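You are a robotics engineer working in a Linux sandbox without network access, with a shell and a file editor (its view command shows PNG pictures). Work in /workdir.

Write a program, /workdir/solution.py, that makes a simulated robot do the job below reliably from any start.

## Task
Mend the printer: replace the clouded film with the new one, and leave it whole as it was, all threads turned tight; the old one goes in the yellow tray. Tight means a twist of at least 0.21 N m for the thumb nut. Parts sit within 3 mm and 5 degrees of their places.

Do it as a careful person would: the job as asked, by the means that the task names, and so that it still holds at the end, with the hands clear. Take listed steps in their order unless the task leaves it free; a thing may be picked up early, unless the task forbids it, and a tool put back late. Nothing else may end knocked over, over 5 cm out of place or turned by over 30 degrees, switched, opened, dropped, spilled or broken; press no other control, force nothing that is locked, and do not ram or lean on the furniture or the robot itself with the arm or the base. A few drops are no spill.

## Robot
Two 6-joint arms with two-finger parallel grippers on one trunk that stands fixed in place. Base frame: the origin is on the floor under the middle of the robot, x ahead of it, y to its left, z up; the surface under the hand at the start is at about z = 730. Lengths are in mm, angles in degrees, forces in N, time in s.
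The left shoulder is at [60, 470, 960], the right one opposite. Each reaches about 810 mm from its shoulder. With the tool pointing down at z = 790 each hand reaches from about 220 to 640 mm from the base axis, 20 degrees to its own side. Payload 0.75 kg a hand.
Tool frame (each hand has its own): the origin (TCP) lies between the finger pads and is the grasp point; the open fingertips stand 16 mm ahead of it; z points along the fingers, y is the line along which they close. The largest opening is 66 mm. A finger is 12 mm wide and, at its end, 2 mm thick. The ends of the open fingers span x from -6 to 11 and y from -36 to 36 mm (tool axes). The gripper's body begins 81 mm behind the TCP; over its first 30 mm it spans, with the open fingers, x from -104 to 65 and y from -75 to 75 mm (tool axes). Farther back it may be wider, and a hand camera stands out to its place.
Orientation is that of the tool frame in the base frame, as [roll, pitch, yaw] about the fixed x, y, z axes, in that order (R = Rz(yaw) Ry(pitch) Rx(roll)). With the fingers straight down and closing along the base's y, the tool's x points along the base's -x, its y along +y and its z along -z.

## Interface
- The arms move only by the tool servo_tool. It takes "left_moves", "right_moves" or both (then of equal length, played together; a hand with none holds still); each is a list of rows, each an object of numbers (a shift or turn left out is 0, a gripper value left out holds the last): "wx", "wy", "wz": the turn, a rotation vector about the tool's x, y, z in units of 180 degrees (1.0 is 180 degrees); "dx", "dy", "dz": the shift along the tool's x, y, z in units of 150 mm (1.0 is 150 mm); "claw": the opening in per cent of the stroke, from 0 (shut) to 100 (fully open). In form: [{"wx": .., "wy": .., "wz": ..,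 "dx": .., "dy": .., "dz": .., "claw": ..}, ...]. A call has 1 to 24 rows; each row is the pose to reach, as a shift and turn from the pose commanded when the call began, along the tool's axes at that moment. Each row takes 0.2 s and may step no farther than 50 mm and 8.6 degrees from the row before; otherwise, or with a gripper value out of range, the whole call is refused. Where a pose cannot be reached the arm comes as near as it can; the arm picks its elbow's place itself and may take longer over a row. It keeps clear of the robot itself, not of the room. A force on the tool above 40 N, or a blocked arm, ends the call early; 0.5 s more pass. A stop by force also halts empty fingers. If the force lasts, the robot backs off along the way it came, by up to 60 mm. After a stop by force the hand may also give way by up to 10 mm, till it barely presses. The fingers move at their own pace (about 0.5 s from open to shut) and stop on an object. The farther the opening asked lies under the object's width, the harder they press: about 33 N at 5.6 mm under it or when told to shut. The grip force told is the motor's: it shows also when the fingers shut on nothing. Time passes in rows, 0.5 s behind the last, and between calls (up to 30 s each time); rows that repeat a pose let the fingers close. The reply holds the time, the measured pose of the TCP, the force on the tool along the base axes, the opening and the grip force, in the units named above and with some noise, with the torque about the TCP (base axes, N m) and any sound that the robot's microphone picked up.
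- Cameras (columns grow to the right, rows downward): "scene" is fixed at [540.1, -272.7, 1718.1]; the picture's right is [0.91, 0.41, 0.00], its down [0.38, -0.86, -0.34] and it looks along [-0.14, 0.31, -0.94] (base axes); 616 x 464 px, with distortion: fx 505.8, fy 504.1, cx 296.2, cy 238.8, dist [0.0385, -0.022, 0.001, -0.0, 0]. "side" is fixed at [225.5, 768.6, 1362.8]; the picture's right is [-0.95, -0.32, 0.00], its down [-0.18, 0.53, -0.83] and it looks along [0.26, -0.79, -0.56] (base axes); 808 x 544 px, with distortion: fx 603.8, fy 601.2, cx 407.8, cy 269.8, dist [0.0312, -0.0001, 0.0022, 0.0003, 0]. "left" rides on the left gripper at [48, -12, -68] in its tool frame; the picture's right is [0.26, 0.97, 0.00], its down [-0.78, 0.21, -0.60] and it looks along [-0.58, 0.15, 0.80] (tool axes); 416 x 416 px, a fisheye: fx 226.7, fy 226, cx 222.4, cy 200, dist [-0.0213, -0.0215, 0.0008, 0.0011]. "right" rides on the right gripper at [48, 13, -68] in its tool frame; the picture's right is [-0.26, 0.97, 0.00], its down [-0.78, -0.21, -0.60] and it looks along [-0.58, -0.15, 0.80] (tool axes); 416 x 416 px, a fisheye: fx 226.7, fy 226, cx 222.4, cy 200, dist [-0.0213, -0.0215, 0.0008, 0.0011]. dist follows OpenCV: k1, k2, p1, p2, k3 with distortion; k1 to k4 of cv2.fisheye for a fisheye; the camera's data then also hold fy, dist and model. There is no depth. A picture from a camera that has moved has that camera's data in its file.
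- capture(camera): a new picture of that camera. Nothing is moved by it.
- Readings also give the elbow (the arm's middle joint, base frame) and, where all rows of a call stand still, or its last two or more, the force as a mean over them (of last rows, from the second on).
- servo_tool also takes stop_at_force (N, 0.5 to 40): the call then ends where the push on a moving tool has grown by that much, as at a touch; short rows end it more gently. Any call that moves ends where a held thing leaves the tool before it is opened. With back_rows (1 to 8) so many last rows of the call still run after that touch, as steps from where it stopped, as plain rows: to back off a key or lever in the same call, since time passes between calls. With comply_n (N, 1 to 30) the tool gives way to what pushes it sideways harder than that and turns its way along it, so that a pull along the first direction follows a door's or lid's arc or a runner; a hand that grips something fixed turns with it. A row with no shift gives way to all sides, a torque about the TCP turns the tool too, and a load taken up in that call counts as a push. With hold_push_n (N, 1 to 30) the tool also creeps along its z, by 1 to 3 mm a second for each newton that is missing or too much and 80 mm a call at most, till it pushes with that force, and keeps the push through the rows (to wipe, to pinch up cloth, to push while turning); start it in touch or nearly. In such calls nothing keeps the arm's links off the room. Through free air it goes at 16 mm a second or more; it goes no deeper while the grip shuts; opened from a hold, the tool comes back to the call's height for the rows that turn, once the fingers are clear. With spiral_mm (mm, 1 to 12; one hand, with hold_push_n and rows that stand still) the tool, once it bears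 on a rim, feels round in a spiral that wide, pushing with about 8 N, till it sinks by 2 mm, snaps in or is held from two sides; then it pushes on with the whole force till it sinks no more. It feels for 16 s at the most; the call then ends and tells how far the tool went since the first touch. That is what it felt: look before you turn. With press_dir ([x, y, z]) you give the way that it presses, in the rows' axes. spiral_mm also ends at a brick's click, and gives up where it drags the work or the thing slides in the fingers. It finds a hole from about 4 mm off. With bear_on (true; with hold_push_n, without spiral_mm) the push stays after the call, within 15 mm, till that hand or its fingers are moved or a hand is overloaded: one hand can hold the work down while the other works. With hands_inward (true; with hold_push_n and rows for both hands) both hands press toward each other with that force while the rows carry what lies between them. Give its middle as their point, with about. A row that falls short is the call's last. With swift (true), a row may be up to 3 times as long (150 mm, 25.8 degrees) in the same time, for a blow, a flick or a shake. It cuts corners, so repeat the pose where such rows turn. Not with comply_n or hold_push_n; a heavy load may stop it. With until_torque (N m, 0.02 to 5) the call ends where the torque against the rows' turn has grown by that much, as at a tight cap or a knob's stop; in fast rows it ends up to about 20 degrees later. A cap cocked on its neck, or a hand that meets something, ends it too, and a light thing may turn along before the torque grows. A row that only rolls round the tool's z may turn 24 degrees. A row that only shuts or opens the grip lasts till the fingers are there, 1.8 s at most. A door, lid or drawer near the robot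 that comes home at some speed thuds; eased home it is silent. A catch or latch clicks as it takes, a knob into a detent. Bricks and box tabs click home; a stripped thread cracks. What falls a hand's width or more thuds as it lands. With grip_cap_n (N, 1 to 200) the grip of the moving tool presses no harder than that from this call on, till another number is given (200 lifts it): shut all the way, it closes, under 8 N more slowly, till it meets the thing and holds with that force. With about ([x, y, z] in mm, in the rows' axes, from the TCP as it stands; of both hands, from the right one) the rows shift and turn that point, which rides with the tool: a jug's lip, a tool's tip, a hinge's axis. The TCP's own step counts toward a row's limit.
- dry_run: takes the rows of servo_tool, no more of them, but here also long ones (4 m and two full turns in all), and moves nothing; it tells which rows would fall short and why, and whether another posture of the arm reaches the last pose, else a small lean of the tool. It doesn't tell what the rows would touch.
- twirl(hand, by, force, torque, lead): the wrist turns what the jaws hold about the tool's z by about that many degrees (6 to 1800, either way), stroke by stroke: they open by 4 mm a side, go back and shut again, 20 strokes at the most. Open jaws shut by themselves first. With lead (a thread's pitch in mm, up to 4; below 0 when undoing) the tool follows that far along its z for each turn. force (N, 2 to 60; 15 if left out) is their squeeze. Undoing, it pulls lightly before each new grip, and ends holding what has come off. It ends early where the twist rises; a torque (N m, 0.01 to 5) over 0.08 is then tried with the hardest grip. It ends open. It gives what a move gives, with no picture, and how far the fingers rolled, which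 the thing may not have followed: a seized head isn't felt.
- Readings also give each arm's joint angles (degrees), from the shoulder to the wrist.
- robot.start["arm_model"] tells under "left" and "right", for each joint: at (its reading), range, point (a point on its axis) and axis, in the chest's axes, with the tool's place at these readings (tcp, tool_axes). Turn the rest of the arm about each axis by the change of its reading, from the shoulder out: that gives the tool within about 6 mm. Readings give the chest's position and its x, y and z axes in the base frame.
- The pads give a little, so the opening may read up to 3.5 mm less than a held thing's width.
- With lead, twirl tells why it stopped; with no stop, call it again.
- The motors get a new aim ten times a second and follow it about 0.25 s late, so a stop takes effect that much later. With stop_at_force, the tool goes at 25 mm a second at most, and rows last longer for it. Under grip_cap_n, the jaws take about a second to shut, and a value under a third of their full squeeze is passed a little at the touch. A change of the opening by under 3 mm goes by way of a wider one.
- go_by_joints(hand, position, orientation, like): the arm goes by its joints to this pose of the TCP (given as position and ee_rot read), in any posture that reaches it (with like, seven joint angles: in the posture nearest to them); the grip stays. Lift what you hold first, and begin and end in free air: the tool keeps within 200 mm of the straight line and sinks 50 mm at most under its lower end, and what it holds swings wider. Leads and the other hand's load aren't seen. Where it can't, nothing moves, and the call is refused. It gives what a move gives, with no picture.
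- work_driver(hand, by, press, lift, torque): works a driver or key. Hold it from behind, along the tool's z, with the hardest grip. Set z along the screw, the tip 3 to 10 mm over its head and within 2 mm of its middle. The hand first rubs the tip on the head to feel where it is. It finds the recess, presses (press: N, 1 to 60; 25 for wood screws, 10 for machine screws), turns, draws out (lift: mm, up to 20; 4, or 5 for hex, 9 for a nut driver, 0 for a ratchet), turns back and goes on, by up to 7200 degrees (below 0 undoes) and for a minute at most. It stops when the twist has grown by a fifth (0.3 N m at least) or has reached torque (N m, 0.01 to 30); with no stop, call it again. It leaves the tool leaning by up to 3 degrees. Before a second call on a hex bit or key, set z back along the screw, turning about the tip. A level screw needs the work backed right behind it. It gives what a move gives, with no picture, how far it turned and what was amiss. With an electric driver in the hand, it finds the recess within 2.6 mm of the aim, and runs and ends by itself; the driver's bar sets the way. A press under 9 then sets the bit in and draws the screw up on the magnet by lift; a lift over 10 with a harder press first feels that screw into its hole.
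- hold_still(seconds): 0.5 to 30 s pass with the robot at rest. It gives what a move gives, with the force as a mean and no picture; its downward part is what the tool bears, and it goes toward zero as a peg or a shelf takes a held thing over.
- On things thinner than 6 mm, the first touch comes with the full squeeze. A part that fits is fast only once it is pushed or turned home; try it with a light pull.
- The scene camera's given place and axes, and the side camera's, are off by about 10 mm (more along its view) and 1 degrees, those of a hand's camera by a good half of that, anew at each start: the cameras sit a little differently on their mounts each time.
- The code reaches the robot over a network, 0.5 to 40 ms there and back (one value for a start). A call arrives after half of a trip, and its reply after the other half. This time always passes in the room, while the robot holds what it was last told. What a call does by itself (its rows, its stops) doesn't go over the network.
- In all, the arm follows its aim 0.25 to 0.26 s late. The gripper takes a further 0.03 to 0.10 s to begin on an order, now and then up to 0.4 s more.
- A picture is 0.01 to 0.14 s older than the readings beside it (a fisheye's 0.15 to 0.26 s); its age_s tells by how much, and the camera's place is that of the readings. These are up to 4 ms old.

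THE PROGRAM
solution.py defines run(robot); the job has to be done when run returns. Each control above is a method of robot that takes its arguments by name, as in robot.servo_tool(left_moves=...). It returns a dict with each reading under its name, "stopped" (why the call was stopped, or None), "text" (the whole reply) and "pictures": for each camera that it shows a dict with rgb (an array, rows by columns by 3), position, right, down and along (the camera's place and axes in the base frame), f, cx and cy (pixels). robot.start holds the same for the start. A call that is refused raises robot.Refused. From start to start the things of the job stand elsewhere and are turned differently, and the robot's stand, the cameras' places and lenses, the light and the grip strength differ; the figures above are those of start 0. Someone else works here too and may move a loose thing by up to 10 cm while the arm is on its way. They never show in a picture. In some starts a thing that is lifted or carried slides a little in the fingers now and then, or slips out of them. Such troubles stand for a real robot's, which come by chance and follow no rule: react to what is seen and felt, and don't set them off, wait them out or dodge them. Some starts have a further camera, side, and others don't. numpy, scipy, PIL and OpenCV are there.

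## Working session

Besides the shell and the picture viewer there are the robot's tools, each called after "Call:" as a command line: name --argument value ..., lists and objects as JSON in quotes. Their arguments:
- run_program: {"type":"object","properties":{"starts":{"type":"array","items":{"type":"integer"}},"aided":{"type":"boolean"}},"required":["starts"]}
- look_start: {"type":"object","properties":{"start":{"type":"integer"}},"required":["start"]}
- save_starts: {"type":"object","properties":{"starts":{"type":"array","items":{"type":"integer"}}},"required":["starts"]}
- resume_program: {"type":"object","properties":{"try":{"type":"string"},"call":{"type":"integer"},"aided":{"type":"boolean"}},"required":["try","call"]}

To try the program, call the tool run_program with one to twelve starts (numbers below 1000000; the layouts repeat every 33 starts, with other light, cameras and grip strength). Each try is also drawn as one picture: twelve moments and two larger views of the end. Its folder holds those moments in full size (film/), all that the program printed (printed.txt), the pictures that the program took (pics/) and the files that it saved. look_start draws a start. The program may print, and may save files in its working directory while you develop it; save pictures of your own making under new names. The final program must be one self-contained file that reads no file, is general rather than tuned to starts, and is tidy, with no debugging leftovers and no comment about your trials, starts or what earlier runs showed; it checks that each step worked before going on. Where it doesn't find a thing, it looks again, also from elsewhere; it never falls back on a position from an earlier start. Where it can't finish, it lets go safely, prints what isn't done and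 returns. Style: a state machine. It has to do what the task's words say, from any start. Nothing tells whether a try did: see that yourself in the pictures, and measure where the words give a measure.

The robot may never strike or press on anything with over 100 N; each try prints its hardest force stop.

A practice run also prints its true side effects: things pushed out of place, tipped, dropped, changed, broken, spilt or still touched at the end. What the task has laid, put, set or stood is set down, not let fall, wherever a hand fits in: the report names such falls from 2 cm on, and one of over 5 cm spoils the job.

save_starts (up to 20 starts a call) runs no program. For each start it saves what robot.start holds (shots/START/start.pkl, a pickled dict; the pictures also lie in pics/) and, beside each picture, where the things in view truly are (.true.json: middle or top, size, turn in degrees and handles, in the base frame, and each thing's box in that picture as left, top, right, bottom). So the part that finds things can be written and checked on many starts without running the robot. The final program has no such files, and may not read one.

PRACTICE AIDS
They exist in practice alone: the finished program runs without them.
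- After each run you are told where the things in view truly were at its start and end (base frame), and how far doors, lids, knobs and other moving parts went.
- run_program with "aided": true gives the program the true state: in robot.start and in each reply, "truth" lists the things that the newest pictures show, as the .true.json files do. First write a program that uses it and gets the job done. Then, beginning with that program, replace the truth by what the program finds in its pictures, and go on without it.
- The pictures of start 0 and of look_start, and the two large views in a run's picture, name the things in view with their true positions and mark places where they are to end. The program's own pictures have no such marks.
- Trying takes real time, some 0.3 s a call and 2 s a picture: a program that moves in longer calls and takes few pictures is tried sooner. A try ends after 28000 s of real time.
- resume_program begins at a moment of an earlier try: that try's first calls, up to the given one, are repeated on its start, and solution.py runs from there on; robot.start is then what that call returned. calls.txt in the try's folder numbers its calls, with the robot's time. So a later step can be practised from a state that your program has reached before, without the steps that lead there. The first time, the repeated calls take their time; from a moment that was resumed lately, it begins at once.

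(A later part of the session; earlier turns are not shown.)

```bash
cd /workdir && cat src/70_job.py
```

```text
# ---------------------------------------------------------------------------
# The job
# ---------------------------------------------------------------------------

THREAD, PITCH, PILOT = 6 * 360, 1.0, 3.0
# The torque reading that counts as tight, grip by grip; it keeps a margin over 0.21 N m for the wrist's friction.
TIGHT_READINGS = (0.46, 0.46, 0.46, 0.43, 0.4, 0.37, 0.34)
LEAN_FRICTION = 0.003
NUT_OPENING = 41
MOST_STROKES, MOST_TROUBLES, MOST_STATES = 30, 8, 200


class Job:
    """A state machine: each state is a method that returns the next state, and any trouble leads to recover."""

    def __init__(self, robot):
        self.link = Link(robot)
        self.world = World(self.link)
        self.planner = Planner(self.world)
        self.resting, self.calibrated = set(), set()
        self.arm = self.thing = self.goal = self.plan = None
        self.troubles = Counter()

    def run(self, state=None):
        state = state or self.decide
        for _ in range(MOST_STATES):
            checkpoint(self, state)  #DBG
            if state.__name__ in globals().get('STOP_AT', ()) and self.troubles: return  #DBG
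            try:
                state = state()
            except Trouble as trouble:
                trace('TROUBLE', trouble)  #DBG
                print(f"{state.__name__}: {trouble}")
                self.troubles[self.thing] += 1
                if sum(self.troubles.values()) > globals().get('STOP_AFTER', 99): return checkpoint(self, self.recover)  #DBG
                state = self.recover if self.troubles[self.thing] <= MOST_TROUBLES else self.give_up
            if state is None:
                return
        self.give_up()

    # Moves that several states share

    @staticmethod
    def rest_pose(arm, yaw=0):
        return shift(400, arm.side * 500, 1080) @ turn_z(arm.side * yaw) @ turn_y(-55) @ DOWN

    def rest(self, *arms):
        for arm in arms:
            if arm not in self.resting:
                arm.drive(self.planner.route(arm, self.rest_pose(arm), arm.width))
                arm.fix_command()
                self.resting.add(arm)

    def travel(self, arm, T, opening=None):
        self.rest(*[other for other in self.link.arms if other is not arm])
        self.resting.discard(arm)
        self.arm = arm
        arm.drive(self.planner.route(arm, T, opening or arm.width), rest=2, width=opening)

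    def close_on(self, arm, width):
        arm.set_opening(0)
        trace('  grip', arm.width, arm.get('grip_force'))  #DBG
        if not arm.grips(width):
            raise Trouble(f"the fingers shut to {arm.width} mm, not on the {self.thing.name}")

    def let_go(self, arm):
        arm.relax()
        arm.set_opening(min(arm.width + 12, FULL_OPEN))

    def look_at_load(self, arm, at_printer=False):
        if not self.world.measure_held(self.world.look(arm, at_printer), self.thing):
            raise Trouble(f"the {self.thing.name} does not show in the hand")

    # Choosing what comes next

    def open_steps(self):
        """What is left to do, in order: (thing, where it goes), with None for the table."""
        world = self.world
        stack = [world.new_film, world.frame, *world.nuts[::-1]]
        steps = [(part, world.printer) for part in stack if not part.seated]
        steps += [(part, world.printer) for part in stack if part.seated and not part.fast]
        if not world.in_tray(world.old_film):
            steps.insert(0, (world.old_film, world.tray))
        elif world.old_film.fallen:
            steps.append((world.old_film, world.tray))
        lowest = min([part.seat[2, 3] for part in stack if not part.mounted] + [FRAME_TOP])
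        in_the_way = world.strays()[:1] + [part for part in stack[::-1] if part.mounted and part.seat[2, 3] > lowest]
        return [(part, world.tray if part is world.old_film else None) for part in in_the_way] + steps

    def decide(self):
        world = self.world
        if any(arm.mount is None for arm in self.link.arms):
            return self.calibrate_cameras
        if world.printer is None:
            return self.find_printer
        if len(self.calibrated) < 2:
            return self.calibrate_arm
        world.survey()
        steps = self.open_steps()
        if not steps:
            return self.inspect
        (self.thing, self.goal), self.plan = steps[0], None
        for thing in world.strays()[:1] or world.things:
            if thing.lost:
                self.thing = thing
                return self.find
        if self.thing.shape is not NUT or not self.thing.mounted:
            return self.pick
        if self.goal is None:
            return self.unscrew
        return self.tighten if self.thing.seated else self.screw_on

    # Getting to know the scene

    def calibrate_cameras(self):
        """Find each hand camera's place on its hand from the outline of the fingers."""
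        for arm in self.link.arms:
            best = 0.0
            for yaw in (0, -25, 25):
                arm.drive(arm.through([arm.q, arm.joints_for(self.rest_pose(arm, yaw))], 55, 16))
                arm.fix_command()
                shots = []
                for width in (FULL_OPEN, 48):
                    arm.set_opening(width, rest=1)
                    shots.append((self.link.capture(arm.name, False), arm.width))
                mount, quality = fit_mount(shots, inv(arm.pose) @ shots[-1][0].pose)
                trace('  mount', arm.name, quality, mount[:3, 3])  #DBG
                if quality >= best:
                    arm.mount, best = mount, quality
                if best > 0.85:
                    break
            self.resting.add(arm)
        return self.decide

    def find_printer(self):
        """Look from above, and failing that from each hand in turn."""
        if self.world.find_printer(self.link.capture("scene")):
            return self.decide
        for arm in self.link.arms:
            home = arm.q
            high = shift(300, arm.side * 130, 1060) @ turn_z(arm.side * -30) @ DOWN
            arm.drive(arm.through([home, arm.joints_for(high)], 55, 16), rest=2, width=FULL_OPEN)
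            view = self.link.capture(arm.name)
            arm.drive(arm.through([arm.q, home], 55, 16))
            if self.world.find_printer(view):
                return self.decide
        raise Trouble("the printer is not in sight")

    def calibrate_arm(self):
        """Learn the offsets of one arm's joints from three views of the printer."""
        arm = next(arm for arm in self.link.arms[::-1] if arm not in self.calibrated)
        for index, place in enumerate(((150, 190, 0, 30), (110, 110, -20, 10), (110, 120, 30, -30))):
            self.travel(arm, self.planner.lookout(arm, self.world.printer.pose[:3, 3], *place), FULL_OPEN)
            self.world.look(arm, True, index == 0)
        self.rest(arm)
        self.calibrated.add(arm)
        return self.decide

    def find(self):
        """Look for a lost thing from above, then from the hands: where it was seen last, and all over the mat."""
        world, thing = self.world, self.thing
        self.rest(*self.link.arms)
        guesses = [thing.pose] if world.search(world.overview(), thing) else []
        thing.lost = True
        points = [] if thing.local is None else [thing.pose[:3, 3]] * 2
        points += list(apply(world.printer.pose, [(0, 0, 0), (-140, 0, -DECK), (-30, -240, -DECK), (-30, 240, -DECK)]))
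        for index, point in enumerate(points):
            arm = self.link.arm_near(point)
            self.travel(arm, self.planner.lookout(arm, point, 30, 170, 0, 60 * (index % 2)), FULL_OPEN)
            if world.search(world.look(arm), thing, guesses, tumbled=True):
                return self.decide
        raise Trouble(f"the {thing.name} is not in sight")

    # Moving one part

    def pick(self):
        """Come down on the part, looking twice whether it is still there, and lift it."""
        world, thing = self.world, self.thing
        self.plan = arm, grip, _, _ = self.planner.plan(thing, self.goal)
        mounted, planned = thing.mounted, thing.pose
        self.travel(arm, backed_off(planned @ grip.tool, HOVER), grip.width + 14)
        for height in (18, 0):
            view = world.look(arm, mounted)
            if not (mounted or world.locate(view, thing)):
                raise Trouble(f"the {thing.name} is not where it was")
            change = untwist(inv(planned) @ thing.pose)
            if norm(change[:3]) > 15 or norm(change[3:]) > (16 if thing.shape is NUT else 8):
                raise Trouble(f"the {thing.name} has moved")
            arm.move(backed_off(thing.pose @ grip.tool, height), pace=10, rest=1)
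        arm.settle(thing.pose @ grip.tool, side=0.8)
        self.close_on(arm, grip.width)
        may_catch = mounted or thing in world.strays()
        thing.put(thing.pose, arm)
        if not may_catch:
            arm.rise(35, free=False, rest=1)
        elif not arm.slide(STUD_TOP + 12, step=11, most_lag=13):
            raise Trouble(f"the {thing.name} does not come free")
        self.look_at_load(arm)
        return self.mount if self.plan.parent is world.printer else self.set_down

    def set_down(self):
        """Lower the part onto the table or into the tray until it bears, let go, and see where it lies."""
        world, thing = self.world, self.thing
        arm, _, parent, target = self.plan

        def tool(height):
            return shift(z=height) @ (target if parent is None else parent.pose @ target) @ inv(thing.local)

        self.travel(arm, tool(45 if parent else 35))
        view = world.look(arm)
        seen = world.measure_held(view, thing)
        if parent:
            planned = parent.pose
            if not world.locate(view, parent) or norm(untwist(inv(planned) @ parent.pose)) > 25:
                raise Trouble("the tray has moved")
            arm.settle(tool(40), side=2, height=6)
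        if seen:
            arm.move(tool(14), pace=10, free=False)
        if arm.slide(tool(-20)[2, 3] - arm.pose[2, 3], step=5):
            raise Trouble(f"nothing bears the {thing.name}")
        if seen and arm.pose[2, 3] > tool(9)[2, 3]:
            raise Trouble(f"something lies under the {thing.name}")
        self.let_go(arm)
        thing.put(thing.pose)
        thing.fallen = tilt_of(target) > 45
        arm.rise(HOVER, rest=1)
        if not world.locate(world.look(arm), thing):
            raise Trouble(f"the {thing.name} is not where it was set down")
        if parent and not world.in_tray(thing):
            raise Trouble(f"the {thing.name} is not all in the tray")
        return self.decide

    def over_studs(self, height):
        """The tool's pose that holds the part level, with its holes at a height over the studs' tips."""
        return self.world.printer.pose @ levelled(self.plan.target, STUD_TOP + height) @ inv(self.thing.local)

    def hole_offsets(self):
        """Look where each of the held part's holes is, from the tip of its stud."""
        self.look_at_load(self.arm)
        holes = [(0, 0, 0)] if self.thing.shape is NUT else [(0, -STUD_Y, 0), (0, STUD_Y, 0)]
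        offsets = apply(inv(self.world.printer.pose) @ self.thing.pose, holes) - apply(levelled(self.plan.target, STUD_TOP), holes)
        trace('  offsets', offsets.ravel(), 'lean', lean_of(self.thing.pose)[:2])  #DBG
        return offsets

    def mount(self):
        """Bring the part's holes close over the studs by sight."""
        arm, thing = self.plan.arm, self.thing
        self.travel(arm, self.over_studs(24))
        self.look_at_load(arm, True)
        for height in (7, 4, 4):
            arm.settle(self.over_studs(height), side=0.5, height=2, point=thing.local[:3, 3])
            offsets = self.hole_offsets()
            if norm(offsets[:, :2]).max() < 0.8 and offsets[:, 2].max() < 7:
                break
        return self.lower_on_studs

    def lower_on_studs(self):
        """Lower the part by feel. Where it catches, stir it; where that fails, back off and aim again."""
        world, arm, thing = self.world, self.arm, self.thing
        is_nut = thing.shape is NUT
        bottom = -PILOT if is_nut else thing.seat[2, 3] - STUD_TOP
        for attempt in range(7):
            arm.slide(self.over_studs(bottom - 3)[2, 3] - arm.pose[2, 3], step=5)
            depth = self.hole_offsets()[:, 2].max()
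            if depth < bottom + (1.5 if is_nut else 3):
                break
            trace('  caught', attempt)  #DBG
            if attempt % 2:
                arm.move(self.over_studs(depth + 5), free=False)
                arm.settle(self.over_studs(depth + 3), height=2, point=thing.local[:3, 3])
            elif is_nut and (attempt > 2 or tilt_of(arm.pose @ DOWN) > 15):
                arm.feel_for_hole()
            else:
                arm.stir(self.over_studs(depth), *((5, 0) if is_nut else (4, 1)))
        else:
            raise Trouble(f"the {thing.name} does not go down on the studs")
        if is_nut:
            thing.put(thing.pose, world.printer)
            thing.undone, thing.fast = THREAD, False
            return self.screw_on
        self.let_go(arm)
        thing.put(world.printer.pose @ thing.seat)
        arm.rise(HOVER, rest=1)
        if not (world.locate(world.look(arm), thing) and thing.mounted):
            raise Trouble(f"the {thing.name} is not down in its place")
        return self.decide

    # Turning a nut

    def nut_tool(self, strokes, yaw, firm=False):
        """The tool's pose around the nut on its stud."""
        return self.world.printer.pose @ shift(*self.thing.local[:3, 3]) @ nut_grip(yaw, strokes.lean, firm).tool

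    def tool_yaw(self, strokes):
        yaw = yaw_of(inv(self.world.printer.pose) @ strokes.arm.pose @ DOWN)
        middle = (strokes.low + strokes.high) / 2
        return middle + wrap(yaw - middle)

    def look_at_nut(self, arm):
        """See how the nut is turned, and check the count of its turns against its height."""
        nut = self.thing
        nut.local = shift(*nut.seat[:2, 3], nut.local[2, 3]) @ turn_z(yaw_of(nut.local))
        if not self.world.measure(self.world.look(arm, True), nut, (2, 2, 2, 0.5, 0.5, 20), (shift(), turn_z(15))):
            nut.lost = True
            raise Trouble(f"the {nut.name} does not show on its stud")
        gap = nut.local[2, 3] - FRAME_TOP
        nut.undone = np.clip(nut.undone, 360 * (gap - 2) / PITCH, 360 * (gap + 2) / PITCH)

    def swing(self, strokes, angle, pace, rise=0.0, press=0.0, firm=False, **options):
        """Turn the hand about the stud."""
        arm, yaw = strokes.arm, self.tool_yaw(strokes)
        shares = eased(abs(angle) / pace) if strokes.lean else np.linspace(0, 1, int(abs(angle) / pace) + 2)[1:]
        path = [arm.joints_for(shift(z=rise * f - press) @ self.nut_tool(strokes, yaw + angle * f, firm)) for f in shares]
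        arm.drive(arm.q + np.array(path) - arm.joints_for(self.nut_tool(strokes, yaw, firm)), **options)

    def grip_flats(self, strokes, near, firm=False):
        """Bring the open fingers to a pair of the nut's flats close to a yaw, and shut on them."""
        def flats(yaw):
            return yaw + (yaw_of(self.thing.local) - yaw) % 30 - 15

        arm = strokes.arm
        yaw = flats(np.clip(near, strokes.low + 15, strokes.high - 15))
        if norm((arm.pose - self.nut_tool(strokes, self.tool_yaw(strokes)))[:3, 3]) < 8:
            self.swing(strokes, yaw - self.tool_yaw(strokes), 14 if strokes.lean else 23, width=NUT_OPENING, rest=2)
        else:
            self.travel(arm, shift(z=25) @ self.nut_tool(strokes, yaw), NUT_OPENING)
            self.look_at_nut(arm)
            arm.move(self.nut_tool(strokes, yaw), pace=10, rest=1)
        self.look_at_nut(arm)
        arm.settle(self.nut_tool(strokes, np.clip(flats(yaw), strokes.low, strokes.high), firm), side=1.0, roll=5)
        self.close_on(arm, NUT_WIDTH)

    def turn_nut(self, strokes, angle, press=0.0, firm=False):
        nut, rise = self.thing, PITCH * angle / 360
        nut.local, nut.undone, nut.fast = nut.local @ shift(z=rise) @ turn_z(angle), nut.undone + angle, False
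        self.swing(strokes, angle, 10 if strokes.lean or firm else 23, rise, press, firm, free=False)
        trace('   turned %.0f to %.0f' % (angle, nut.undone), 'z %.1f' % nut.local[2, 3], strokes.arm.get('contact_force'), strokes.arm.get('torque'), strokes.arm.width, (inv(self.nut_tool(strokes, self.tool_yaw(strokes), firm)) @ strokes.arm.pose)[:3, 3], round(self.tool_yaw(strokes), 1))  #DBG

    def leave_nut(self, arm):
        self.let_go(arm)
        arm.rise(25, rest=1)
        self.look_at_nut(arm)

    def unscrew(self):
        """Turn the nut up stroke by stroke, and lift it off once it is past the thread's end."""
        nut, strokes = self.thing, self.planner.strokes(self.thing)
        arm = strokes.arm
        for _ in range(MOST_STROKES):
            self.grip_flats(strokes, strokes.low)
            self.turn_nut(strokes, np.clip(THREAD + 120 - nut.undone, 30, strokes.high - self.tool_yaw(strokes)))
            if nut.undone > THREAD + 60:
                break
        else:
            raise Trouble(f"the {nut.name} does not come up its thread")
        nut.put(nut.pose, arm)
        if not arm.slide(12, step=4, most_lag=8):
            nut.undone = THREAD - 200
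            raise Trouble(f"the {nut.name} does not come off")
        arm.rise(10, rest=1)
        self.look_at_load(arm)
        self.plan = self.planner.plan(nut, None)
        return self.set_down

    def screw_on(self):
        """Run the nut down its thread to its seat. Tightening waits until both nuts are there."""
        nut, strokes = self.thing, self.planner.strokes(self.thing)
        nut.undone = min(nut.undone, THREAD)
        for stroke in range(MOST_STROKES):
            if all(each.seated for each in self.world.nuts):
                return self.tighten
            if nut.seated:
                self.leave_nut(strokes.arm)
                return self.decide
            if stroke or not strokes.arm.grips(NUT_WIDTH):
                self.grip_flats(strokes, strokes.high)
            angle = min(self.tool_yaw(strokes) - strokes.low, nut.undone - 10)
            if nut.undone > THREAD - 300:
                self.start_thread(strokes, -angle)
            else:
                self.turn_nut(strokes, -angle)
        raise Trouble(f"the {nut.name} does not go down its thread")

    def start_thread(self, strokes, angle):
        """Press the nut down while turning it, and see that it is still on its stud before the fingers open."""
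        nut, arm = self.thing, strokes.arm
        in_hand = inv(arm.pose) @ nut.pose
        self.turn_nut(strokes, angle, press=4.0)
        nut.put(arm.pose @ in_hand, arm)
        self.look_at_load(arm)
        trace('  started', (inv(self.world.printer.pose @ nut.seat) @ nut.pose)[:3, 3])  #DBG
        if not self.world.on_studs(nut):
            raise Trouble(f"the {nut.name} has come off its stud")
        nut.put(nut.pose, self.world.printer)

    def tighten(self):
        """Turn on in small steps until the torque is high; grip anew when the fingers begin to slip."""
        nut, strokes = self.thing, self.planner.strokes(self.thing)
        arm = strokes.arm
        for tight in TIGHT_READINGS:
            self.grip_flats(strokes, (strokes.low + strokes.high) / 2 + 55, firm=True)
            torques, width, end = [0.0], arm.width, max(self.tool_yaw(strokes) - 80, strokes.low + 6)
            while self.tool_yaw(strokes) > end and abs(arm.width - width) < 0.6:
                self.turn_nut(strokes, -6, firm=True)
                torques.append(arm.get("torque")[2] - LEAN_FRICTION * strokes.lean)
                if np.mean(torques[-2:]) > tight:
                    trace('  tight at', nut.undone, tight, np.array(torques))  #DBG
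                    nut.undone, nut.fast = 0.0, True
                    self.leave_nut(arm)
                    return self.decide
            trace('  not tight at', nut.undone, tight, np.array(torques))  #DBG
        raise Trouble(f"the {nut.name} does not get tight")

    # Ending, and going on after trouble

    def inspect(self):
        """Look the printer over and take the hands away."""
        world = self.world
        arm = self.link.arm_near(world.printer.pose[:3, 3])
        parts = [world.frame, *world.nuts]
        for yaw in (45, -20):
            self.travel(arm, self.planner.lookout(arm, world.printer.pose[:3, 3], 40, 140, 0, yaw), FULL_OPEN)
            view = world.look(arm, True)
            parts = [part for part in parts if not (world.locate(view, part) and part.mounted)]
            if not parts:
                break
        else:
            raise Trouble(f"the {parts[0].name} does not show in its place")
        self.rest(*self.link.arms)
        world.survey()
        if self.open_steps():
            raise Trouble("a part has left its place")
        print("The new film is in, both thumb nuts are tight, and the clouded film lies in the tray.")

    def recover(self):
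        """Stop pressing. Carry on with a part that is still held clear of the studs; else let go and back off."""
        arm, world = self.arm, self.world
        if arm is None or arm in self.resting:
            return self.decide
        self.planner.tried += [self.plan] if self.plan else []
        arm.relax()
        load = world.held_by(arm)
        if load and arm.width > 3 and arm.get("grip_force") > 8:
            if not world.on_studs(load):
                arm.rise(20, free=False)
                arm.fix_command()
                seen = world.measure_held(world.look(arm), load)
                world.survey()
                onward = seen and self.troubles[load] % 3 and not world.tray.lost
                self.plan = self.planner.plan(load, self.goal if onward else None)
                return self.mount if self.plan.parent is world.printer else self.set_down
            arm.slide(-STUD_TOP, step=5)
        self.let_go(arm)
        if load:
            load.put(load.pose)
            load.lost = load.fallen = True
        arm.rise(30, free=False)
        arm.fix_command()
        return self.decide

    def give_up(self):
        """Lower what is held until it bears, let go, take the hands away and tell what is not done."""
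        arm, world = self.arm, self.world
        steps = self.open_steps() if world.printer else []
        if arm and arm not in self.resting:
            with suppress(Trouble):
                if world.held_by(arm) and arm.width > 3:
                    arm.slide(world.table - arm.pose[2, 3], step=8)
            with suppress(Trouble):
                self.let_go(arm)
                arm.rise(30, free=False)
                self.rest(arm)
        print("The printer is not mended.")
        for thing, goal in steps:
            what = "taken off" if goal is None else "put in the tray" if goal is world.tray else "fitted"
            print(f"Not done: the {thing.name} is not {what}.")


def run(robot):
    if dev_run(robot): return  #DBG
    Job(robot).run()
```

```bash
cd /workdir && cat src/40_arm.py src/45_grips.py
```

```text
# ---------------------------------------------------------------------------
# Moving an arm
# ---------------------------------------------------------------------------

FULL_OPEN = 66.0
# For each joint, in degrees: how far its command must lie below or above its reading before it moves,
# what sag and friction add to that for each metre of reach, and the least step that is worth asking for.
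FRICTION_BAND = np.array([[-0.13, -0.53, -0.55, -0.18, -0.35, -0.15], [0.16, 0.65, 0.15, 0.15, 0.24, 0.2]])
BAND_PER_METRE = np.array([[0, -4.5, 0, 0, 0, 0], [0, -2.0, 0, 0, 0, 0]])
LEAST_STEP = np.array([0.04, 0.1, 0.05, 0.03, 0.03, 0.05])
# With a straighter elbow than this, the joints' friction alone reads as a force that stops the arm.
STIFF_ELBOW = 39


class Trouble(Exception):
    """A step did not work."""


def eased(count):
    """Shares of a way, for about so many rows, starting and ending slowly."""
    count = int(np.ceil(max(count, 0.1)))
    paces = np.r_[1.0] if count == 1 else np.r_[0.5, np.ones(count - 1), 0.5, 0.15]
    return np.cumsum(paces) / paces.sum()


class Arm:
    """One arm. Poses are true ones: the readings corrected by what the hand's camera has shown."""

    def __init__(self, link, name):
        self.link, self.name = link, name
        model = link.reading["arm_model"][name]
        self.chain = Chain(np.add(link.reading["chest position"], model["point"][1]), np.sign(model["axis"][0][2]))
        self.side = 1 if name == "left" else -1
        self.error = np.zeros(6)
        self.mount = None
        self.read()
        self.extra_lead = np.zeros((2, 6))
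        self.guess_command()

    def get(self, key):
        return self.link.reading[f"{self.name}_{key}"]

    def read(self):
        """Join the joint readings with the finer reading of the tool's position."""
        q = np.delete(np.array(self.get("joint angles"), float), 2)
        J = slopes(lambda d: self.chain.forward(q + d)[:3, 3], 6)
        miss = self.get("position") - self.chain.forward(q)[:3, 3]
        self.q = q + J.T @ np.linalg.solve(J @ J.T + 6 * np.eye(3), miss)
        self.width = self.get("gripper_width")

    @property
    def pose(self):
        return self.pose_at(self.q)

    def pose_at(self, q):
        return self.chain.forward(q + self.error)

    def joints_for(self, T):
        return wrap(self.chain.inverse(T) - self.error)

    def drawn_in(self, T):
        """Joint angles for a pose, drawn toward the shoulder until the elbow is bent enough to move freely."""
        inward = (self.chain.shoulder - T[:3, 3])[:2]
        for distance in range(0, 200, 3):
            q = self.joints_for(shift(*inward * distance / norm(inward)) @ T)
            if q[2] > STIFF_ELBOW:
                break
        return q

    def band(self, q):
        reach = norm((apply(self.chain.forward(q), (0, 0, -HAND / 2)) - self.chain.shoulder)[:2])
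        return FRICTION_BAND + BAND_PER_METRE * reach / 1000 + self.extra_lead

    def guess_command(self):
        self.command, self.command_known = self.q + np.clip(0, *self.band(self.q)), False

    def fix_command(self):
        """Rows count from the commanded pose, which is never told; go_by_joints sets it outright."""
        if not self.command_known:
            T = self.chain.forward(self.command)
            self.link.call("go_by_joints", hand=self.name, position=T[:3, 3].tolist(),
                           orientation=Rotation.from_matrix(T[:3, :3]).as_euler("xyz", degrees=True).tolist(),
                           like=np.insert(self.command, 2, 0).tolist())
            self.command_known = True

    def send(self, commands, width):
        """Play joint commands as rows of servo_tool, after setting the opening if one is given."""
        steps, swift = [self.command] * (width is not None), False
        for last, q in zip([self.command] + commands, commands):
            x = untwist(inv(self.chain.forward(last)) @ self.chain.forward(q))
            size = max(norm(x[:3]) / 48, norm(x[3:]) / 8.3)
            swift = swift or size > 1
            steps += list(np.linspace(last, q, int(size / 3) + 2)[1:])
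        for i in range(0, len(steps), 24):
            origin, rows = inv(self.chain.forward(self.command)), []
            for self.command in steps[i:i + 24]:
                x = untwist(origin @ self.chain.forward(self.command)) / (150, 150, 150, 180, 180, 180)
                rows.append(dict(zip(("dx", "dy", "dz", "wx", "wy", "wz"), x.round(7).tolist())))
            if width is not None and i == 0:
                rows[0]["claw"] = float(np.clip(100 * width / FULL_OPEN, 0, 100))
            stopped = self.link.call("servo_tool", swift=bool(swift), **{self.name + "_moves": rows})["stopped"]
            if stopped:
                self.guess_command()
                raise Trouble(stopped)

    def drive(self, path, rest=0, free=True, width=None):
        """Go through joint angles, leading each joint by its friction; in free air, adapt that lead."""
        dev_drop(self, path)  #DBG
        commands, first, last, way = [], self.q, self.q, np.zeros(6)
        for q in path:
            if joint_margin(q) < -5:
                trace('beyond reach', q, self.chain.forward(q)[:3, 3])  #DBG
                raise Trouble(f"a pose lies beyond the {self.name} arm's reach")
            moves = (np.abs(q - last) > LEAST_STEP) | ((q - last) * way > 0)
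            way, last = np.where(moves, np.sign(q - last), way), np.where(moves, q, last)
            low, high = self.band(q)
            commands.append(last + (low + high) / 2 + way * (high - low) / 2)
        self.send(commands + commands[-1:] * rest, width)
        LOG.setdefault('moves', []).append((LOG['calls'], self.name, free, first, last, self.q, way, self.extra_lead.copy(), len(path), rest))  #DBG
        if np.abs(last - first).max() > 3:
            self.extra_lead *= 0.5
        elif free:
            self.extra_lead = np.clip(self.extra_lead + 0.4 * (last - self.q) * [way < 0, way > 0], -0.4, 0.4)

    def through(self, corners, pace, turn):
        """Rows of joint angles along straight lines between corners, at so many mm and degrees a row."""
        steps = [untwist(inv(self.pose_at(a)) @ self.pose_at(a + (b - a) / 10)) * 10 for a, b in zip(corners, corners[1:])]
        rows = np.cumsum([0] + [max(norm(x[:3]) / pace, norm(x[3:]) / turn, 1e-6) for x in steps])
        return np.array([np.interp(eased(rows[-1]) * rows[-1], rows, angles) for angles in np.transpose(corners)]).T

    def move(self, T, pace=15.0, **options):
        """Go straight to a pose close by, at so many mm a row."""
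        start = self.pose
        x = untwist(inv(start) @ T)
        shares = eased(max(norm(x[:3]) / pace, norm(x[3:]) / 6))
        self.drive([self.joints_for(start @ twist(x * f)) for f in shares], **options)

    def rise(self, height, **options):
        self.move(shift(z=height) @ self.pose, **options)

    def slide(self, height, step, most_lag=5):
        """Go up or down in steps for as long as the hand follows; tell whether it got there."""
        start = self.pose
        for z in np.linspace(0, height, int(np.ceil(abs(height) / step)) + 1)[1:]:
            self.move(shift(z=z) @ start, pace=5, free=False)
            lag = (start[2, 3] + z - self.pose[2, 3]) * np.sign(height)
            trace('   slide %.1f lag %.1f' % (z, lag), (self.pose - start)[:2, 3], self.get('contact_force'))  #DBG
            if lag > most_lag:
                return False
        return True

    def stir(self, T, radius, roll=0.0):
        """Keep pressing while the wrist takes the tool round a pose in a spiral, rocking it about the vertical."""
        start = self.pose

        def offset(A):
            return np.r_[(A - start)[:2, 3], yaw_of(A @ inv(start))]

        phase = np.arange(0, 7 * radius, np.pi / 4)
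        size = np.interp(phase, (0, phase[-4], phase[-1]), (1 / radius, 1, 0))
        spiral = np.array([radius * np.cos(phase), radius * np.sin(phase), roll * np.sin(0.6 * phase)]) * size
        J = slopes(lambda d: offset(self.pose_at(self.q + np.r_[0, 0, 0, d])), 3)
        turns = np.linalg.solve(J, spiral + offset(T)[:, None]).T
        leads = np.where(np.diff(turns, axis=0, prepend=0) < 0, *self.band(self.q)[:, 3:])
        self.send([np.r_[self.command[:3], wrist] for wrist in self.q[3:] + turns + leads], None)

    def feel_for_hole(self):
        """The robot's own search, which presses harder than stir."""
        self.link.call("servo_tool", hold_push_n=4, spiral_mm=4, press_dir=(-self.pose[2, :3]).tolist(),
                       **{self.name + "_moves": [{"dz": 0}] * 2})
        self.guess_command()
        self.fix_command()

    def settle(self, T, side=0.6, height=1.5, roll=None, point=(0, 0, 0)):
        """Creep up on a pose in free air; the wrist, which sticks least, makes the last small steps."""
        def miss(q):
            A = self.pose_at(q)
            return np.r_[apply(A, point) - apply(T, point), untwist(A @ inv(T))[3:]] / allowed

        allowed = np.array([side, side, height, 0.8, 0.8, roll or 0.7 * side])
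        for _ in range(5):
            left = miss(self.q)
            if np.abs(left).max() < 1:
                break
            J = slopes(lambda d: miss(self.q + np.r_[0, 0, 0, d]), 3)
            change = -np.linalg.lstsq(J, left, rcond=None)[0]
            if np.abs(left + J @ change).max() < 0.9:
                self.drive([self.q + np.r_[0, 0, 0, change]])
            else:
                self.move(T)
        trace('   settled', _, miss(self.q) * allowed)  #DBG

    def set_opening(self, width, rest=0):
        self.send([self.command] * rest, width)

    def grips(self, width):
        return width - 4 < self.width < width + 3 and self.get("grip_force") > 8

    def relax(self):
        """Stop pressing on whatever the hand touches."""
        self.drive([self.q], free=False)

    def hulls(self):
        """Convex bodies (base frame) that cover the hand and the arm."""
        joint = block(*[(-45, 45)] * 3)
        bones = [apply(self.pose, (0, 0, -HAND)), self.get("elbow"), self.chain.shoulder]
        return ([apply(self.pose, h) for h in finger_hulls(self.width) + HAND_BLOCKS]
                + [np.r_[joint + a, joint + b] for a, b in zip(bones, bones[1:])])


class Link:
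    """The robot, its latest readings and its two arms."""

    def __init__(self, robot):
        self.robot, self.reading = robot, dict(robot.start)
        self.arms = [Arm(self, "left"), Arm(self, "right")]
        self.tints = {camera: tint_of(smoothed(picture["rgb"])) for camera, picture in robot.start["pictures"].items()}
        self.scene_camera = None

    def arm_near(self, point):
        return min(self.arms, key=lambda arm: norm(arm.chain.shoulder - point))

    def call(self, control, **arguments):
        try:
            reply = getattr(self.robot, control)(**arguments)
        except self.robot.Refused as refusal:
            raise Trouble(f"{control} was refused: {refusal}") from None
        LOG['calls'] += 1; LOG['t'] = reply.get('time', LOG['t'])  #DBG
        if LOG.get('f'): pickle.dump((LOG['calls'], control, arguments, {k: v for k, v in reply.items() if k not in ('pictures', 'truth')}, {a.name: a.command for a in self.arms}), open('raw.pkl', 'ab'))  #DBG
        if reply.get('truth'): LOG['truth'] = reply['truth']  #DBG
        extra = [l for l in reply['text'].split('\n') if not l.startswith(('left_', 'right_', 'time', 'chest', 'taken', 'stops so')) and 'joints allow' not in l]  #DBG
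        if extra: trace('  reply', control, extra)  #DBG
        if "time" in reply:
            self.reading.update(reply)
            for arm in self.arms:
                arm.read()
        return reply

    def capture(self, camera, mounted=True):
        """A view with the robot itself ruled out."""
        picture = self.call("capture", camera=camera)["pictures"][camera]
        view = View(picture, self.tints.get(camera))
        view.n = LOG['calls']; view.picture = picture; view.camera = camera  #DBG
        if camera == "scene" and self.scene_camera is not None:
            view.pose = self.scene_camera
        hulls = []
        for arm in self.arms:
            if arm.name != camera:
                hulls += arm.hulls()
            elif mounted:
                view.pose = arm.pose @ arm.mount
                hulls += [apply(arm.pose, h) for h in finger_hulls(arm.width)]
        view.hide(hulls)
        return view


# ---------------------------------------------------------------------------
# Grips
# ---------------------------------------------------------------------------

PAD = np.array([3.0, 0.0, 13.5])
NUT_WIDTH = 27.0
# tool is the tool's pose in the thing's frame.
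Grip = namedtuple("Grip", "tool width cost")


def pinch(x, y, height, yaw, lean, width, cost=0.0, pad=PAD[0]):
    """A grip across a width at (x, y) of a thing, with the fingertips down to a height, leaning about the pads."""
    tip = 2.5 * abs(np.cos(np.radians(lean))) + 4.5 * abs(np.sin(np.radians(lean)))
    tool = shift(x, y, height + tip) @ turn_z(yaw) @ turn_y(-lean) @ DOWN @ shift(-pad, 0, -PAD[2])
    return Grip(tool, width, cost + (lean / 15) ** 2)


def backed_off(tool, distance):
    """A tool pose raised so that the fingers keep their distance from what lies between them."""
    way = np.array([0, 0, 1]) - tool[2, 1] * tool[:3, 1]
    return shift(*way * distance / norm(way)) @ tool


def sets_down(tool):
    """Whether a tool pose is one for setting a thing down."""
    return tilt_of(tool @ DOWN) < 55 and abs(tool[2, 1]) < 0.2


def nut_grip(yaw, lean, firm=False):
    """On the wrist's axis, a nut is turned by one joint alone; in the middle of the pads, it is held more firmly."""
    return pinch(0, 0, 7.5, yaw, lean, NUT_WIDTH, pad=2.5 if lean or firm else 0.0)


LEANS = (0, 10, -10, 20, -20, 30, -30, 40, -40, 50)
# The steep leans are for a nut that lies on its side or upside down.
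NUT_GRIPS = ([nut_grip(yaw, lean) for yaw in FLATS for lean in LEANS]
             + [pinch(0, 0, 6.5, yaw, lean, NUT_WIDTH) for yaw in FLATS for lean in (45, -45, 90, -90, 135, -135)])
# The frame is taken off its middle, toward the camera, which then sees one of its ends.
FRAME_GRIPS = [pinch(x, y, height, yaw, lean, 8, cost) for x in (-42.8, 42.8) for y, yaw in ((30, -90), (-30, 90))
               for height, cost in ((5, 0), (14, 1.5)) for lean in LEANS]
FRAME_GRIPS += [pinch(x, y, 5, yaw, lean, 9.5, cost=20) for x in (-27, 27) for y in (-69.2, 69.2)
                for yaw in (0, 180) for lean in LEANS]
FILM_GRIPS = [pinch(-58, 0, 9, yaw, lean, width, cost) for lean in LEANS
              for yaw, width, cost in ((-90, 20, 0), (90, 20, 0), (0, 33.4, 5), (180, 33.4, 5))]
```

```bash
cd /workdir && cat src/50_world.py
```

```text
# ---------------------------------------------------------------------------
# Where things are
# ---------------------------------------------------------------------------


def room_in(cells):
    """For each cell of the grid, the distance to the nearest one that is not among these."""
    return cv2.distanceTransform(np.uint8(cells), cv2.DIST_L2, 3) * CELL


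def footprint(bodies):
    """The cells of the grid that bodies stand on."""
    covered = np.zeros(GRID.shape[:2], np.uint8)
    for shape, T in bodies:
        cells = (apply(T, np.concatenate(shape.hulls))[:, :2] - GRID[0, 0]) / CELL
        cv2.fillConvexPoly(covered, cv2.convexHull(np.int32(cells[:, ::-1].round())), 1)
    return covered > 0


class Printer:
    """A Kalman filter on the printer's place (x, y, z, yaw) and on each joint's offset and play."""
    OFFSET = np.array([1.3, 0.8, 0.8, 3.5, 1.5, 4.5])
    PLAY = np.array([0.12, 0.08, 0.08, 0.2, 0.2, 0.15])

    def __init__(self, arms, T):
        self.arms = arms
        self.x = np.r_[T[:3, 3], yaw_of(T), np.zeros(24)]
        self.P = np.diag(np.square(np.r_[30, 30, 4, 6, np.tile(np.r_[self.OFFSET, self.PLAY], 2)]))

    @property
    def pose(self):
        return shift(*self.x[:3]) @ turn_z(self.x[3])

    def error(self, arm, x):
        return x[4:].reshape(2, 2, 6)[self.arms.index(arm)].sum(0)

    def may_have_slid(self, distance):
        self.P[[0, 1, 3], [0, 1, 3]] += np.square([distance, distance, 0.3 * distance])

    def may_have_played(self, arm):
        play = 10 + 12 * self.arms.index(arm) + np.arange(6)
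        keep = np.ones(len(self.x))
        keep[play] = 0.5
        self.x *= keep
        self.P *= np.outer(keep, keep)
        self.P[play, play] += 0.75 * self.PLAY ** 2
        arm.error = self.error(arm, self.x)

    def observe(self, arm, view, group, others, start=None):
        """Match the printer to a hand camera's picture, and learn from it if it matches."""
        def seen(x):
            return inv(arm.chain.forward(arm.q + self.error(arm, x)) @ arm.mount) @ shift(*x[:3]) @ turn_z(x[3])

        expected = inv(seen(self.x))
        H = slopes(lambda d: untwist(expected @ seen(self.x + d)), len(self.x))
        belief = np.linalg.inv(4 * H @ self.P @ H.T + np.diag([1, 1, 1, 0.1, 0.1, 0.1]))
        fit = Fit(view, group, self.pose, belief, others, 6 if start is None else 14, start)
        miss = untwist(inv(self.pose) @ fit.pose)
        trace('  look', arm.name, 'q %.2f' % fit.quality, fit.count, miss)  #DBG
        if fit.quality > 0.55 and fit.count > 30:
            noise = np.linalg.inv(fit.information / 8 + 1e-4 * np.eye(6)) + np.diag([0.02] * 3 + [0.002] * 3)
            if miss @ np.linalg.solve(H @ self.P @ H.T + noise, miss) > 16:
                trace('  printer slid?')  #DBG
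                self.may_have_slid(3)
            gain = self.P @ H.T @ np.linalg.inv(H @ self.P @ H.T + noise)
            self.x += gain @ miss
            self.P -= gain @ H @ self.P
            self.P = (self.P + self.P.T) / 2
            for each in self.arms:
                each.error = self.error(each, self.x)
            view.pose = arm.pose @ arm.mount
            return True
        return False


class Thing:
    """A loose part. Its pose is kept relative to its parent: the printer, an arm, or None for the room.

    A nut is fast when it is tight, and undone by so many degrees from there.
    """

    def __init__(self, name, shape, period, seat=None, grips=()):
        self.name, self.shape, self.period, self.seat, self.grips = name, shape, period, seat, grips
        self.colour = shape.materials[0]
        self.parent = self.local = None
        self.lost, self.shows_from_above, self.fallen = True, False, False
        self.fast, self.undone = True, 0.0

    @property
    def mounted(self):
        return isinstance(self.parent, Printer)

    @property
    def seated(self):
        return self.mounted and self.undone < 40

    @property
    def pose(self):
        return self.local if self.parent is None else self.parent.pose @ self.local

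    def tumbles(self):
        """How it may lie after a fall, relative to a level pose."""
        if self.shape is NUT:
            return [shift(), NUT.tipped(180, 0), *NUT_ON_ITS_SIDE]
        tips = [(0, 0), *product((10, 22), range(0, 360, 45)), *product((40, 60), range(0, 360, 90))]
        return [shift(z=z) @ self.shape.tipped(*tip) for tip in tips for z in (0, 14)]

    def least_turned(self, T, before):
        """Of the poses in which the thing looks as it does at T, the one nearest to another."""
        return T @ turn_z(self.period * round(yaw_of(inv(T) @ before) / self.period))

    def put(self, T, parent=None):
        self.parent, self.local = parent, twist(untwist(T if parent is None else inv(parent.pose) @ T))
        self.lost = False


class World:
    """What the cameras have shown of the printer, its parts, the tray and the free mat."""

    def __init__(self, link):
        self.link, self.printer = link, None
        self.nuts = [Thing(f"{name} thumb nut", NUT, 30, shift(0, y, FRAME_TOP), NUT_GRIPS)
                     for name, y in (("left", STUD_Y), ("right", -STUD_Y))]
        self.frame = Thing("frame", FRAME, 180, shift(z=FILM_TOP), FRAME_GRIPS)
        self.old_film = Thing("clouded film", OLD_FILM, 360, shift(), FILM_GRIPS)
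        self.new_film = Thing("new film", NEW_FILM, 360, shift(), FILM_GRIPS)
        self.tray = Thing("tray", TRAY, 180)
        self.things = [*self.nuts, self.frame, self.old_film, self.new_film, self.tray]
        self.mat, self.bare = np.zeros((2, *GRID.shape[:2]), bool)

    @property
    def table(self):
        return self.printer.pose[2, 3] - DECK

    def bodies(self, *without):
        known = [(t.shape, t.pose) for t in self.things if t.local is not None and t not in without]
        return known + [(PRINTER, self.printer.pose)] * (self.printer not in without)

    def held_by(self, arm):
        return next((t for t in self.things if t.parent is arm), None)

    def in_tray(self, thing):
        if thing.lost or self.tray.lost or thing.parent:
            return False
        return (np.abs(apply(inv(self.tray.pose) @ thing.pose, thing.shape.points)) < (80, 120, 32)).all()

    def strays(self):
        """The loose parts that lie on or under something else, the uppermost first."""
        loose = [t for t in self.things if t.grips and t.parent is None and t.local is not None
                 and not (t is self.old_film and self.in_tray(t))]
        piled = [t for t in loose if (footprint([(t.shape, t.pose)]) & footprint(self.bodies(t))).sum() > 30]
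        return sorted(piled, key=lambda t: -apply(t.pose, t.shape.points)[:, 2].mean())

    def on_studs(self, thing):
        T = inv(self.printer.pose) @ thing.pose
        return norm((T - thing.seat)[:2, 3]) < 4 and T[2, 3] < STUD_TOP - 2

    def find_printer(self, view):
        """Look for the whole printer, as it stands at the start."""
        parts = [*self.nuts, self.frame, self.old_film]
        group = [(t.shape, t.seat) for t in parts]
        whole = group + [(PRINTER, shift())]
        fits = [Fit(view, whole, T @ turn_z(yaw), spread((20, 20, 10, 2, 2, 10)), [], 14 if view.fisheye else 4)
                for T in propose(view, group, TABLE + DECK, 180, count=2) for yaw in (0, 180)]
        trace('  find printer', view.camera, [(round(f.quality, 2), f.count, f.pose[:3, 3], round(yaw_of(f.pose))) for f in fits])  #DBG
        fits = [f for f in fits if f.quality > 0.5]
        if fits:
            self.printer = Printer(self.link.arms, levelled(max(fits, key=lambda f: f.count).pose, TABLE + DECK))
            for part in parts:
                part.parent, part.local, part.lost = self.printer, part.seat, False
        return bool(fits)

    def printer_group(self):
        """The printer with the parts that sit on it, and all the other bodies."""
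        parts = [t for t in self.things if t.parent is self.printer and t.local is t.seat]
        group = [(t.shape, t.seat) for t in parts] or [(SCREEN, shift())]
        return [(PRINTER, shift())] + group, self.bodies(self.printer, *parts)

    def look(self, arm, at_printer=False, first=False):
        """A picture from a hand. Where the printer shows in it, it corrects the hand's and the printer's pose."""
        self.printer.may_have_played(arm)
        self.printer.may_have_slid(0.2)
        view = self.link.capture(arm.name)
        group, others = self.printer_group()
        P = self.printer.pose
        start = aim_roughly(view, [(shape, P @ T) for shape, T in group]) @ P if first else None
        found = self.printer.observe(arm, view, group, others, start)
        snap(self, view)  #DBG
        if at_printer and not found:
            self.printer.may_have_slid(30)
            starts = [P] + [T @ turn_z(180 * (abs(wrap(yaw_of(T) - yaw_of(P))) > 90))
                            for T in propose(view, group, P[2, 3], 360)]
            if not any(self.printer.observe(arm, view, group, others, T) for T in starts):
                raise Trouble("the printer is not where it was")
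        return view

    def measure(self, view, thing, sigmas, starts=(np.eye(4),), frame=np.eye(4)):
        """Match a thing close to where it is thought to be; sigmas and starts are given in a frame fixed to it."""
        guess, belief, best = thing.pose, spread(sigmas, frame), None
        for start in starts:
            fit = Fit(view, [(thing.shape, shift())], guess, belief, self.bodies(thing), 14,
                      guess @ frame @ start @ inv(frame))
            best = fit if best is None or fit.count * fit.quality > best.count * best.quality else best
            if best.quality > 0.85:
                break
        trace('  measure', thing.name, 'q %.2f' % best.quality, best.count, untwist(inv(guess) @ best.pose), versus(self, thing, best.pose))  #DBG
        if best.quality < 0.5 or best.count < 20 or not self.looks_like(view, thing, best.pose):
            return False
        thing.put(best.pose, thing.parent)
        return True

    def measure_held(self, view, thing):
        """Match a held thing, which may have slid or swung between the pads."""
        starts = [shift(z=z) @ turn_y(angle) for angle in (0, 8, -8, 18, -18, 30, -30) for z in (0, 7)]
        return self.measure(view, thing, (4, 1, 4, 1.5, 6, 1.5), starts, inv(thing.local) @ shift(*PAD))

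    def locate(self, view, thing):
        """Match a thing that the hands don't hold where it was; if that is not convincing, in the whole picture."""
        guesses = [thing.pose @ turn_z(yaw) for yaw in (0, 15 if thing.shape is NUT else 4, -4)]
        return self.search(view, thing, guesses, thing.fallen)

    def looks_like(self, view, thing, T):
        others = self.bodies(thing)
        if thing.colour == BLUE and (agreement(view, [(OLD_FILM, T)], others, CREAM) > 0.4) != (thing is self.old_film):
            return False
        return agreement(view, [(thing.shape, T)], others, thing.colour) > (0.2 if thing.colour == BLACK else 0.45)

    def candidates(self, view, thing):
        """Poses at which a picture may show a thing: on the table, or on the printer."""
        others, P = self.bodies(thing), self.printer.pose
        alike = view.covered([apply(T, hull) for shape, T in others for hull in shape.hulls_of(thing.colour)])
        deck = footprint([(PRINTER, P)])
        for floor, area in ((self.table, ~deck & ~footprint([(shape, P) for shape in BACKDROP])), (P[2, 3], deck)):
            yield from propose(view, [(thing.shape, shift())], floor, thing.period, alike, area)
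        if thing.seat is not None and view.fisheye:
            yield P @ thing.seat

    def search(self, view, thing, guesses=(), tumbled=False):
        """Put a thing where it best matches the picture; it is lost if it matches nowhere."""
        others, best, best_score = self.bodies(thing), None, 0
        slack = 5 if tumbled else 1 if view.fisheye else 0.1
        starts = chain(guesses, self.candidates(view, thing))
        if tumbled:
            starts = [T @ tumble for tumble, T in product(thing.tumbles(), starts)]
        for T in starts:
            if any(shape is thing.shape and norm((place - T)[:3, 3]) < 20 for shape, place in others):
                continue
            belief = spread((10, 10, slack * (0.5 if tumbled and thing.shape is NUT else 2), slack, slack, 10), inv(T) @ shift(*T[:3, 3]))
            fit = Fit(view, [(thing.shape, shift())], T, belief, others, 14 if view.fisheye else 4)
            score = fit.count * fit.quality * (fit.quality > (0.5 if view.fisheye else 0.4))
            if thing.local is not None:
                fit.pose = thing.least_turned(fit.pose, thing.pose)
                score /= 1 + norm(untwist(inv(thing.pose) @ fit.pose)) / 200
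            if score > best_score and self.looks_like(view, thing, fit.pose):
                best, best_score = fit, score
                if fit.quality > 0.88 and view.fisheye and (fit.count > 100 or not tumbled):
                    break
        trace('  search', view.camera, thing.name, *(('q %.2f' % best.quality, best.count, best.pose[:3, 3], round(yaw_of(best.pose)), 'tilt %.0f' % tilt_of(best.pose), versus(self, thing, best.pose)) if best else ['NOT FOUND']))  #DBG
        thing.lost = best is None
        if best:
            self.place(thing, self.tab_side(view, thing, best.pose) if thing.colour == BLUE else best.pose)
        return not thing.lost

    def tab_side(self, view, film, T):
        """A film's pose, turned round if its tab shows on the other side."""
        here, opposite = (agreement(view, [(TAB, T @ turn_z(yaw))], self.bodies(film), BLUE) for yaw in (0, 180))
        trace('  tab %.2f %.2f' % (here, opposite)) if opposite > 0.2 or here < 0.5 else None  #DBG
        return T @ turn_z(180) if opposite > here + 0.4 else T

    def place(self, thing, T):
        """Note where a thing was seen: in its place on the printer, or loose."""
        thing.put(T)
        if thing.seat is not None:
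            off = thing.least_turned(inv(self.printer.pose @ thing.seat) @ T, shift())
            if norm(off[:2, 3]) < 4 and tilt_of(off) < 3:
                if thing.shape is NUT and -3 < off[2, 3] < 9:
                    thing.put(T, self.printer)
                elif abs(off[2, 3]) < 3 and abs(yaw_of(off)) < 3:
                    thing.parent, thing.local = self.printer, thing.seat

    def survey(self):
        """See from above whether the loose things that no arm hides still lie where they did."""
        view = self.overview()
        for thing in self.things:
            if thing.local is None:
                self.search(view, thing)
            elif thing.parent is None and not thing.lost:
                pixels = view.project(apply(inv(view.pose) @ thing.pose, thing.shape.points))
                if (view.at(view.free, pixels) > 0).mean() > 0.6:
                    before, showed = thing.pose, thing.shows_from_above
                    thing.shows_from_above = self.search(view, thing, [before])
                    then, now = (view.project(apply(inv(view.pose) @ T, thing.shape.middle)) for T in (before, thing.pose))
                    if norm(now - then) < 0.013 * view.focal[0]:
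                        thing.local, thing.lost = before, showed and not thing.shows_from_above

    def overview(self):
        """A picture from the scene camera, whose pose is set by the printer; it also renews the free table."""
        view = self.link.capture("scene")
        if self.link.scene_camera is None:
            P = self.printer.pose
            group, others = self.printer_group()
            belief = spread((8, 8, 15, 1, 1, 1), inv(P) @ view.pose)
            for T in propose(view, group[1:], P[2, 3], 180, count=1):
                fit = Fit(view, group, P, belief, others, 4, shift(*(T - P)[:3, 3]) @ P)
                trace('  camera', fit.quality, fit.count, untwist(inv(P) @ fit.pose))  #DBG
                if fit.quality > 0.5 and norm((fit.pose - P)[:3, 3]) < 80:
                    view.pose = self.link.scene_camera = P @ inv(fit.pose) @ view.pose
        snap(self, view)  #DBG
        labels, light, seen = (view.from_above(a, self.table) for a in (view.labels, view.image[..., 1], view.free > 0))
        self.mat[seen] = labels[seen] == GREEN
        uneven = cv2.morphologyEx(light, cv2.MORPH_GRADIENT, np.ones((3, 3))) > 0.12 * light
        off_mat = room_in(room_in(self.mat) < 15) - 15
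        self.bare[seen] = (self.mat | (labels == OTHER) & (off_mat < 120) & (~uneven | (off_mat < 8)))[seen]
        return view
```

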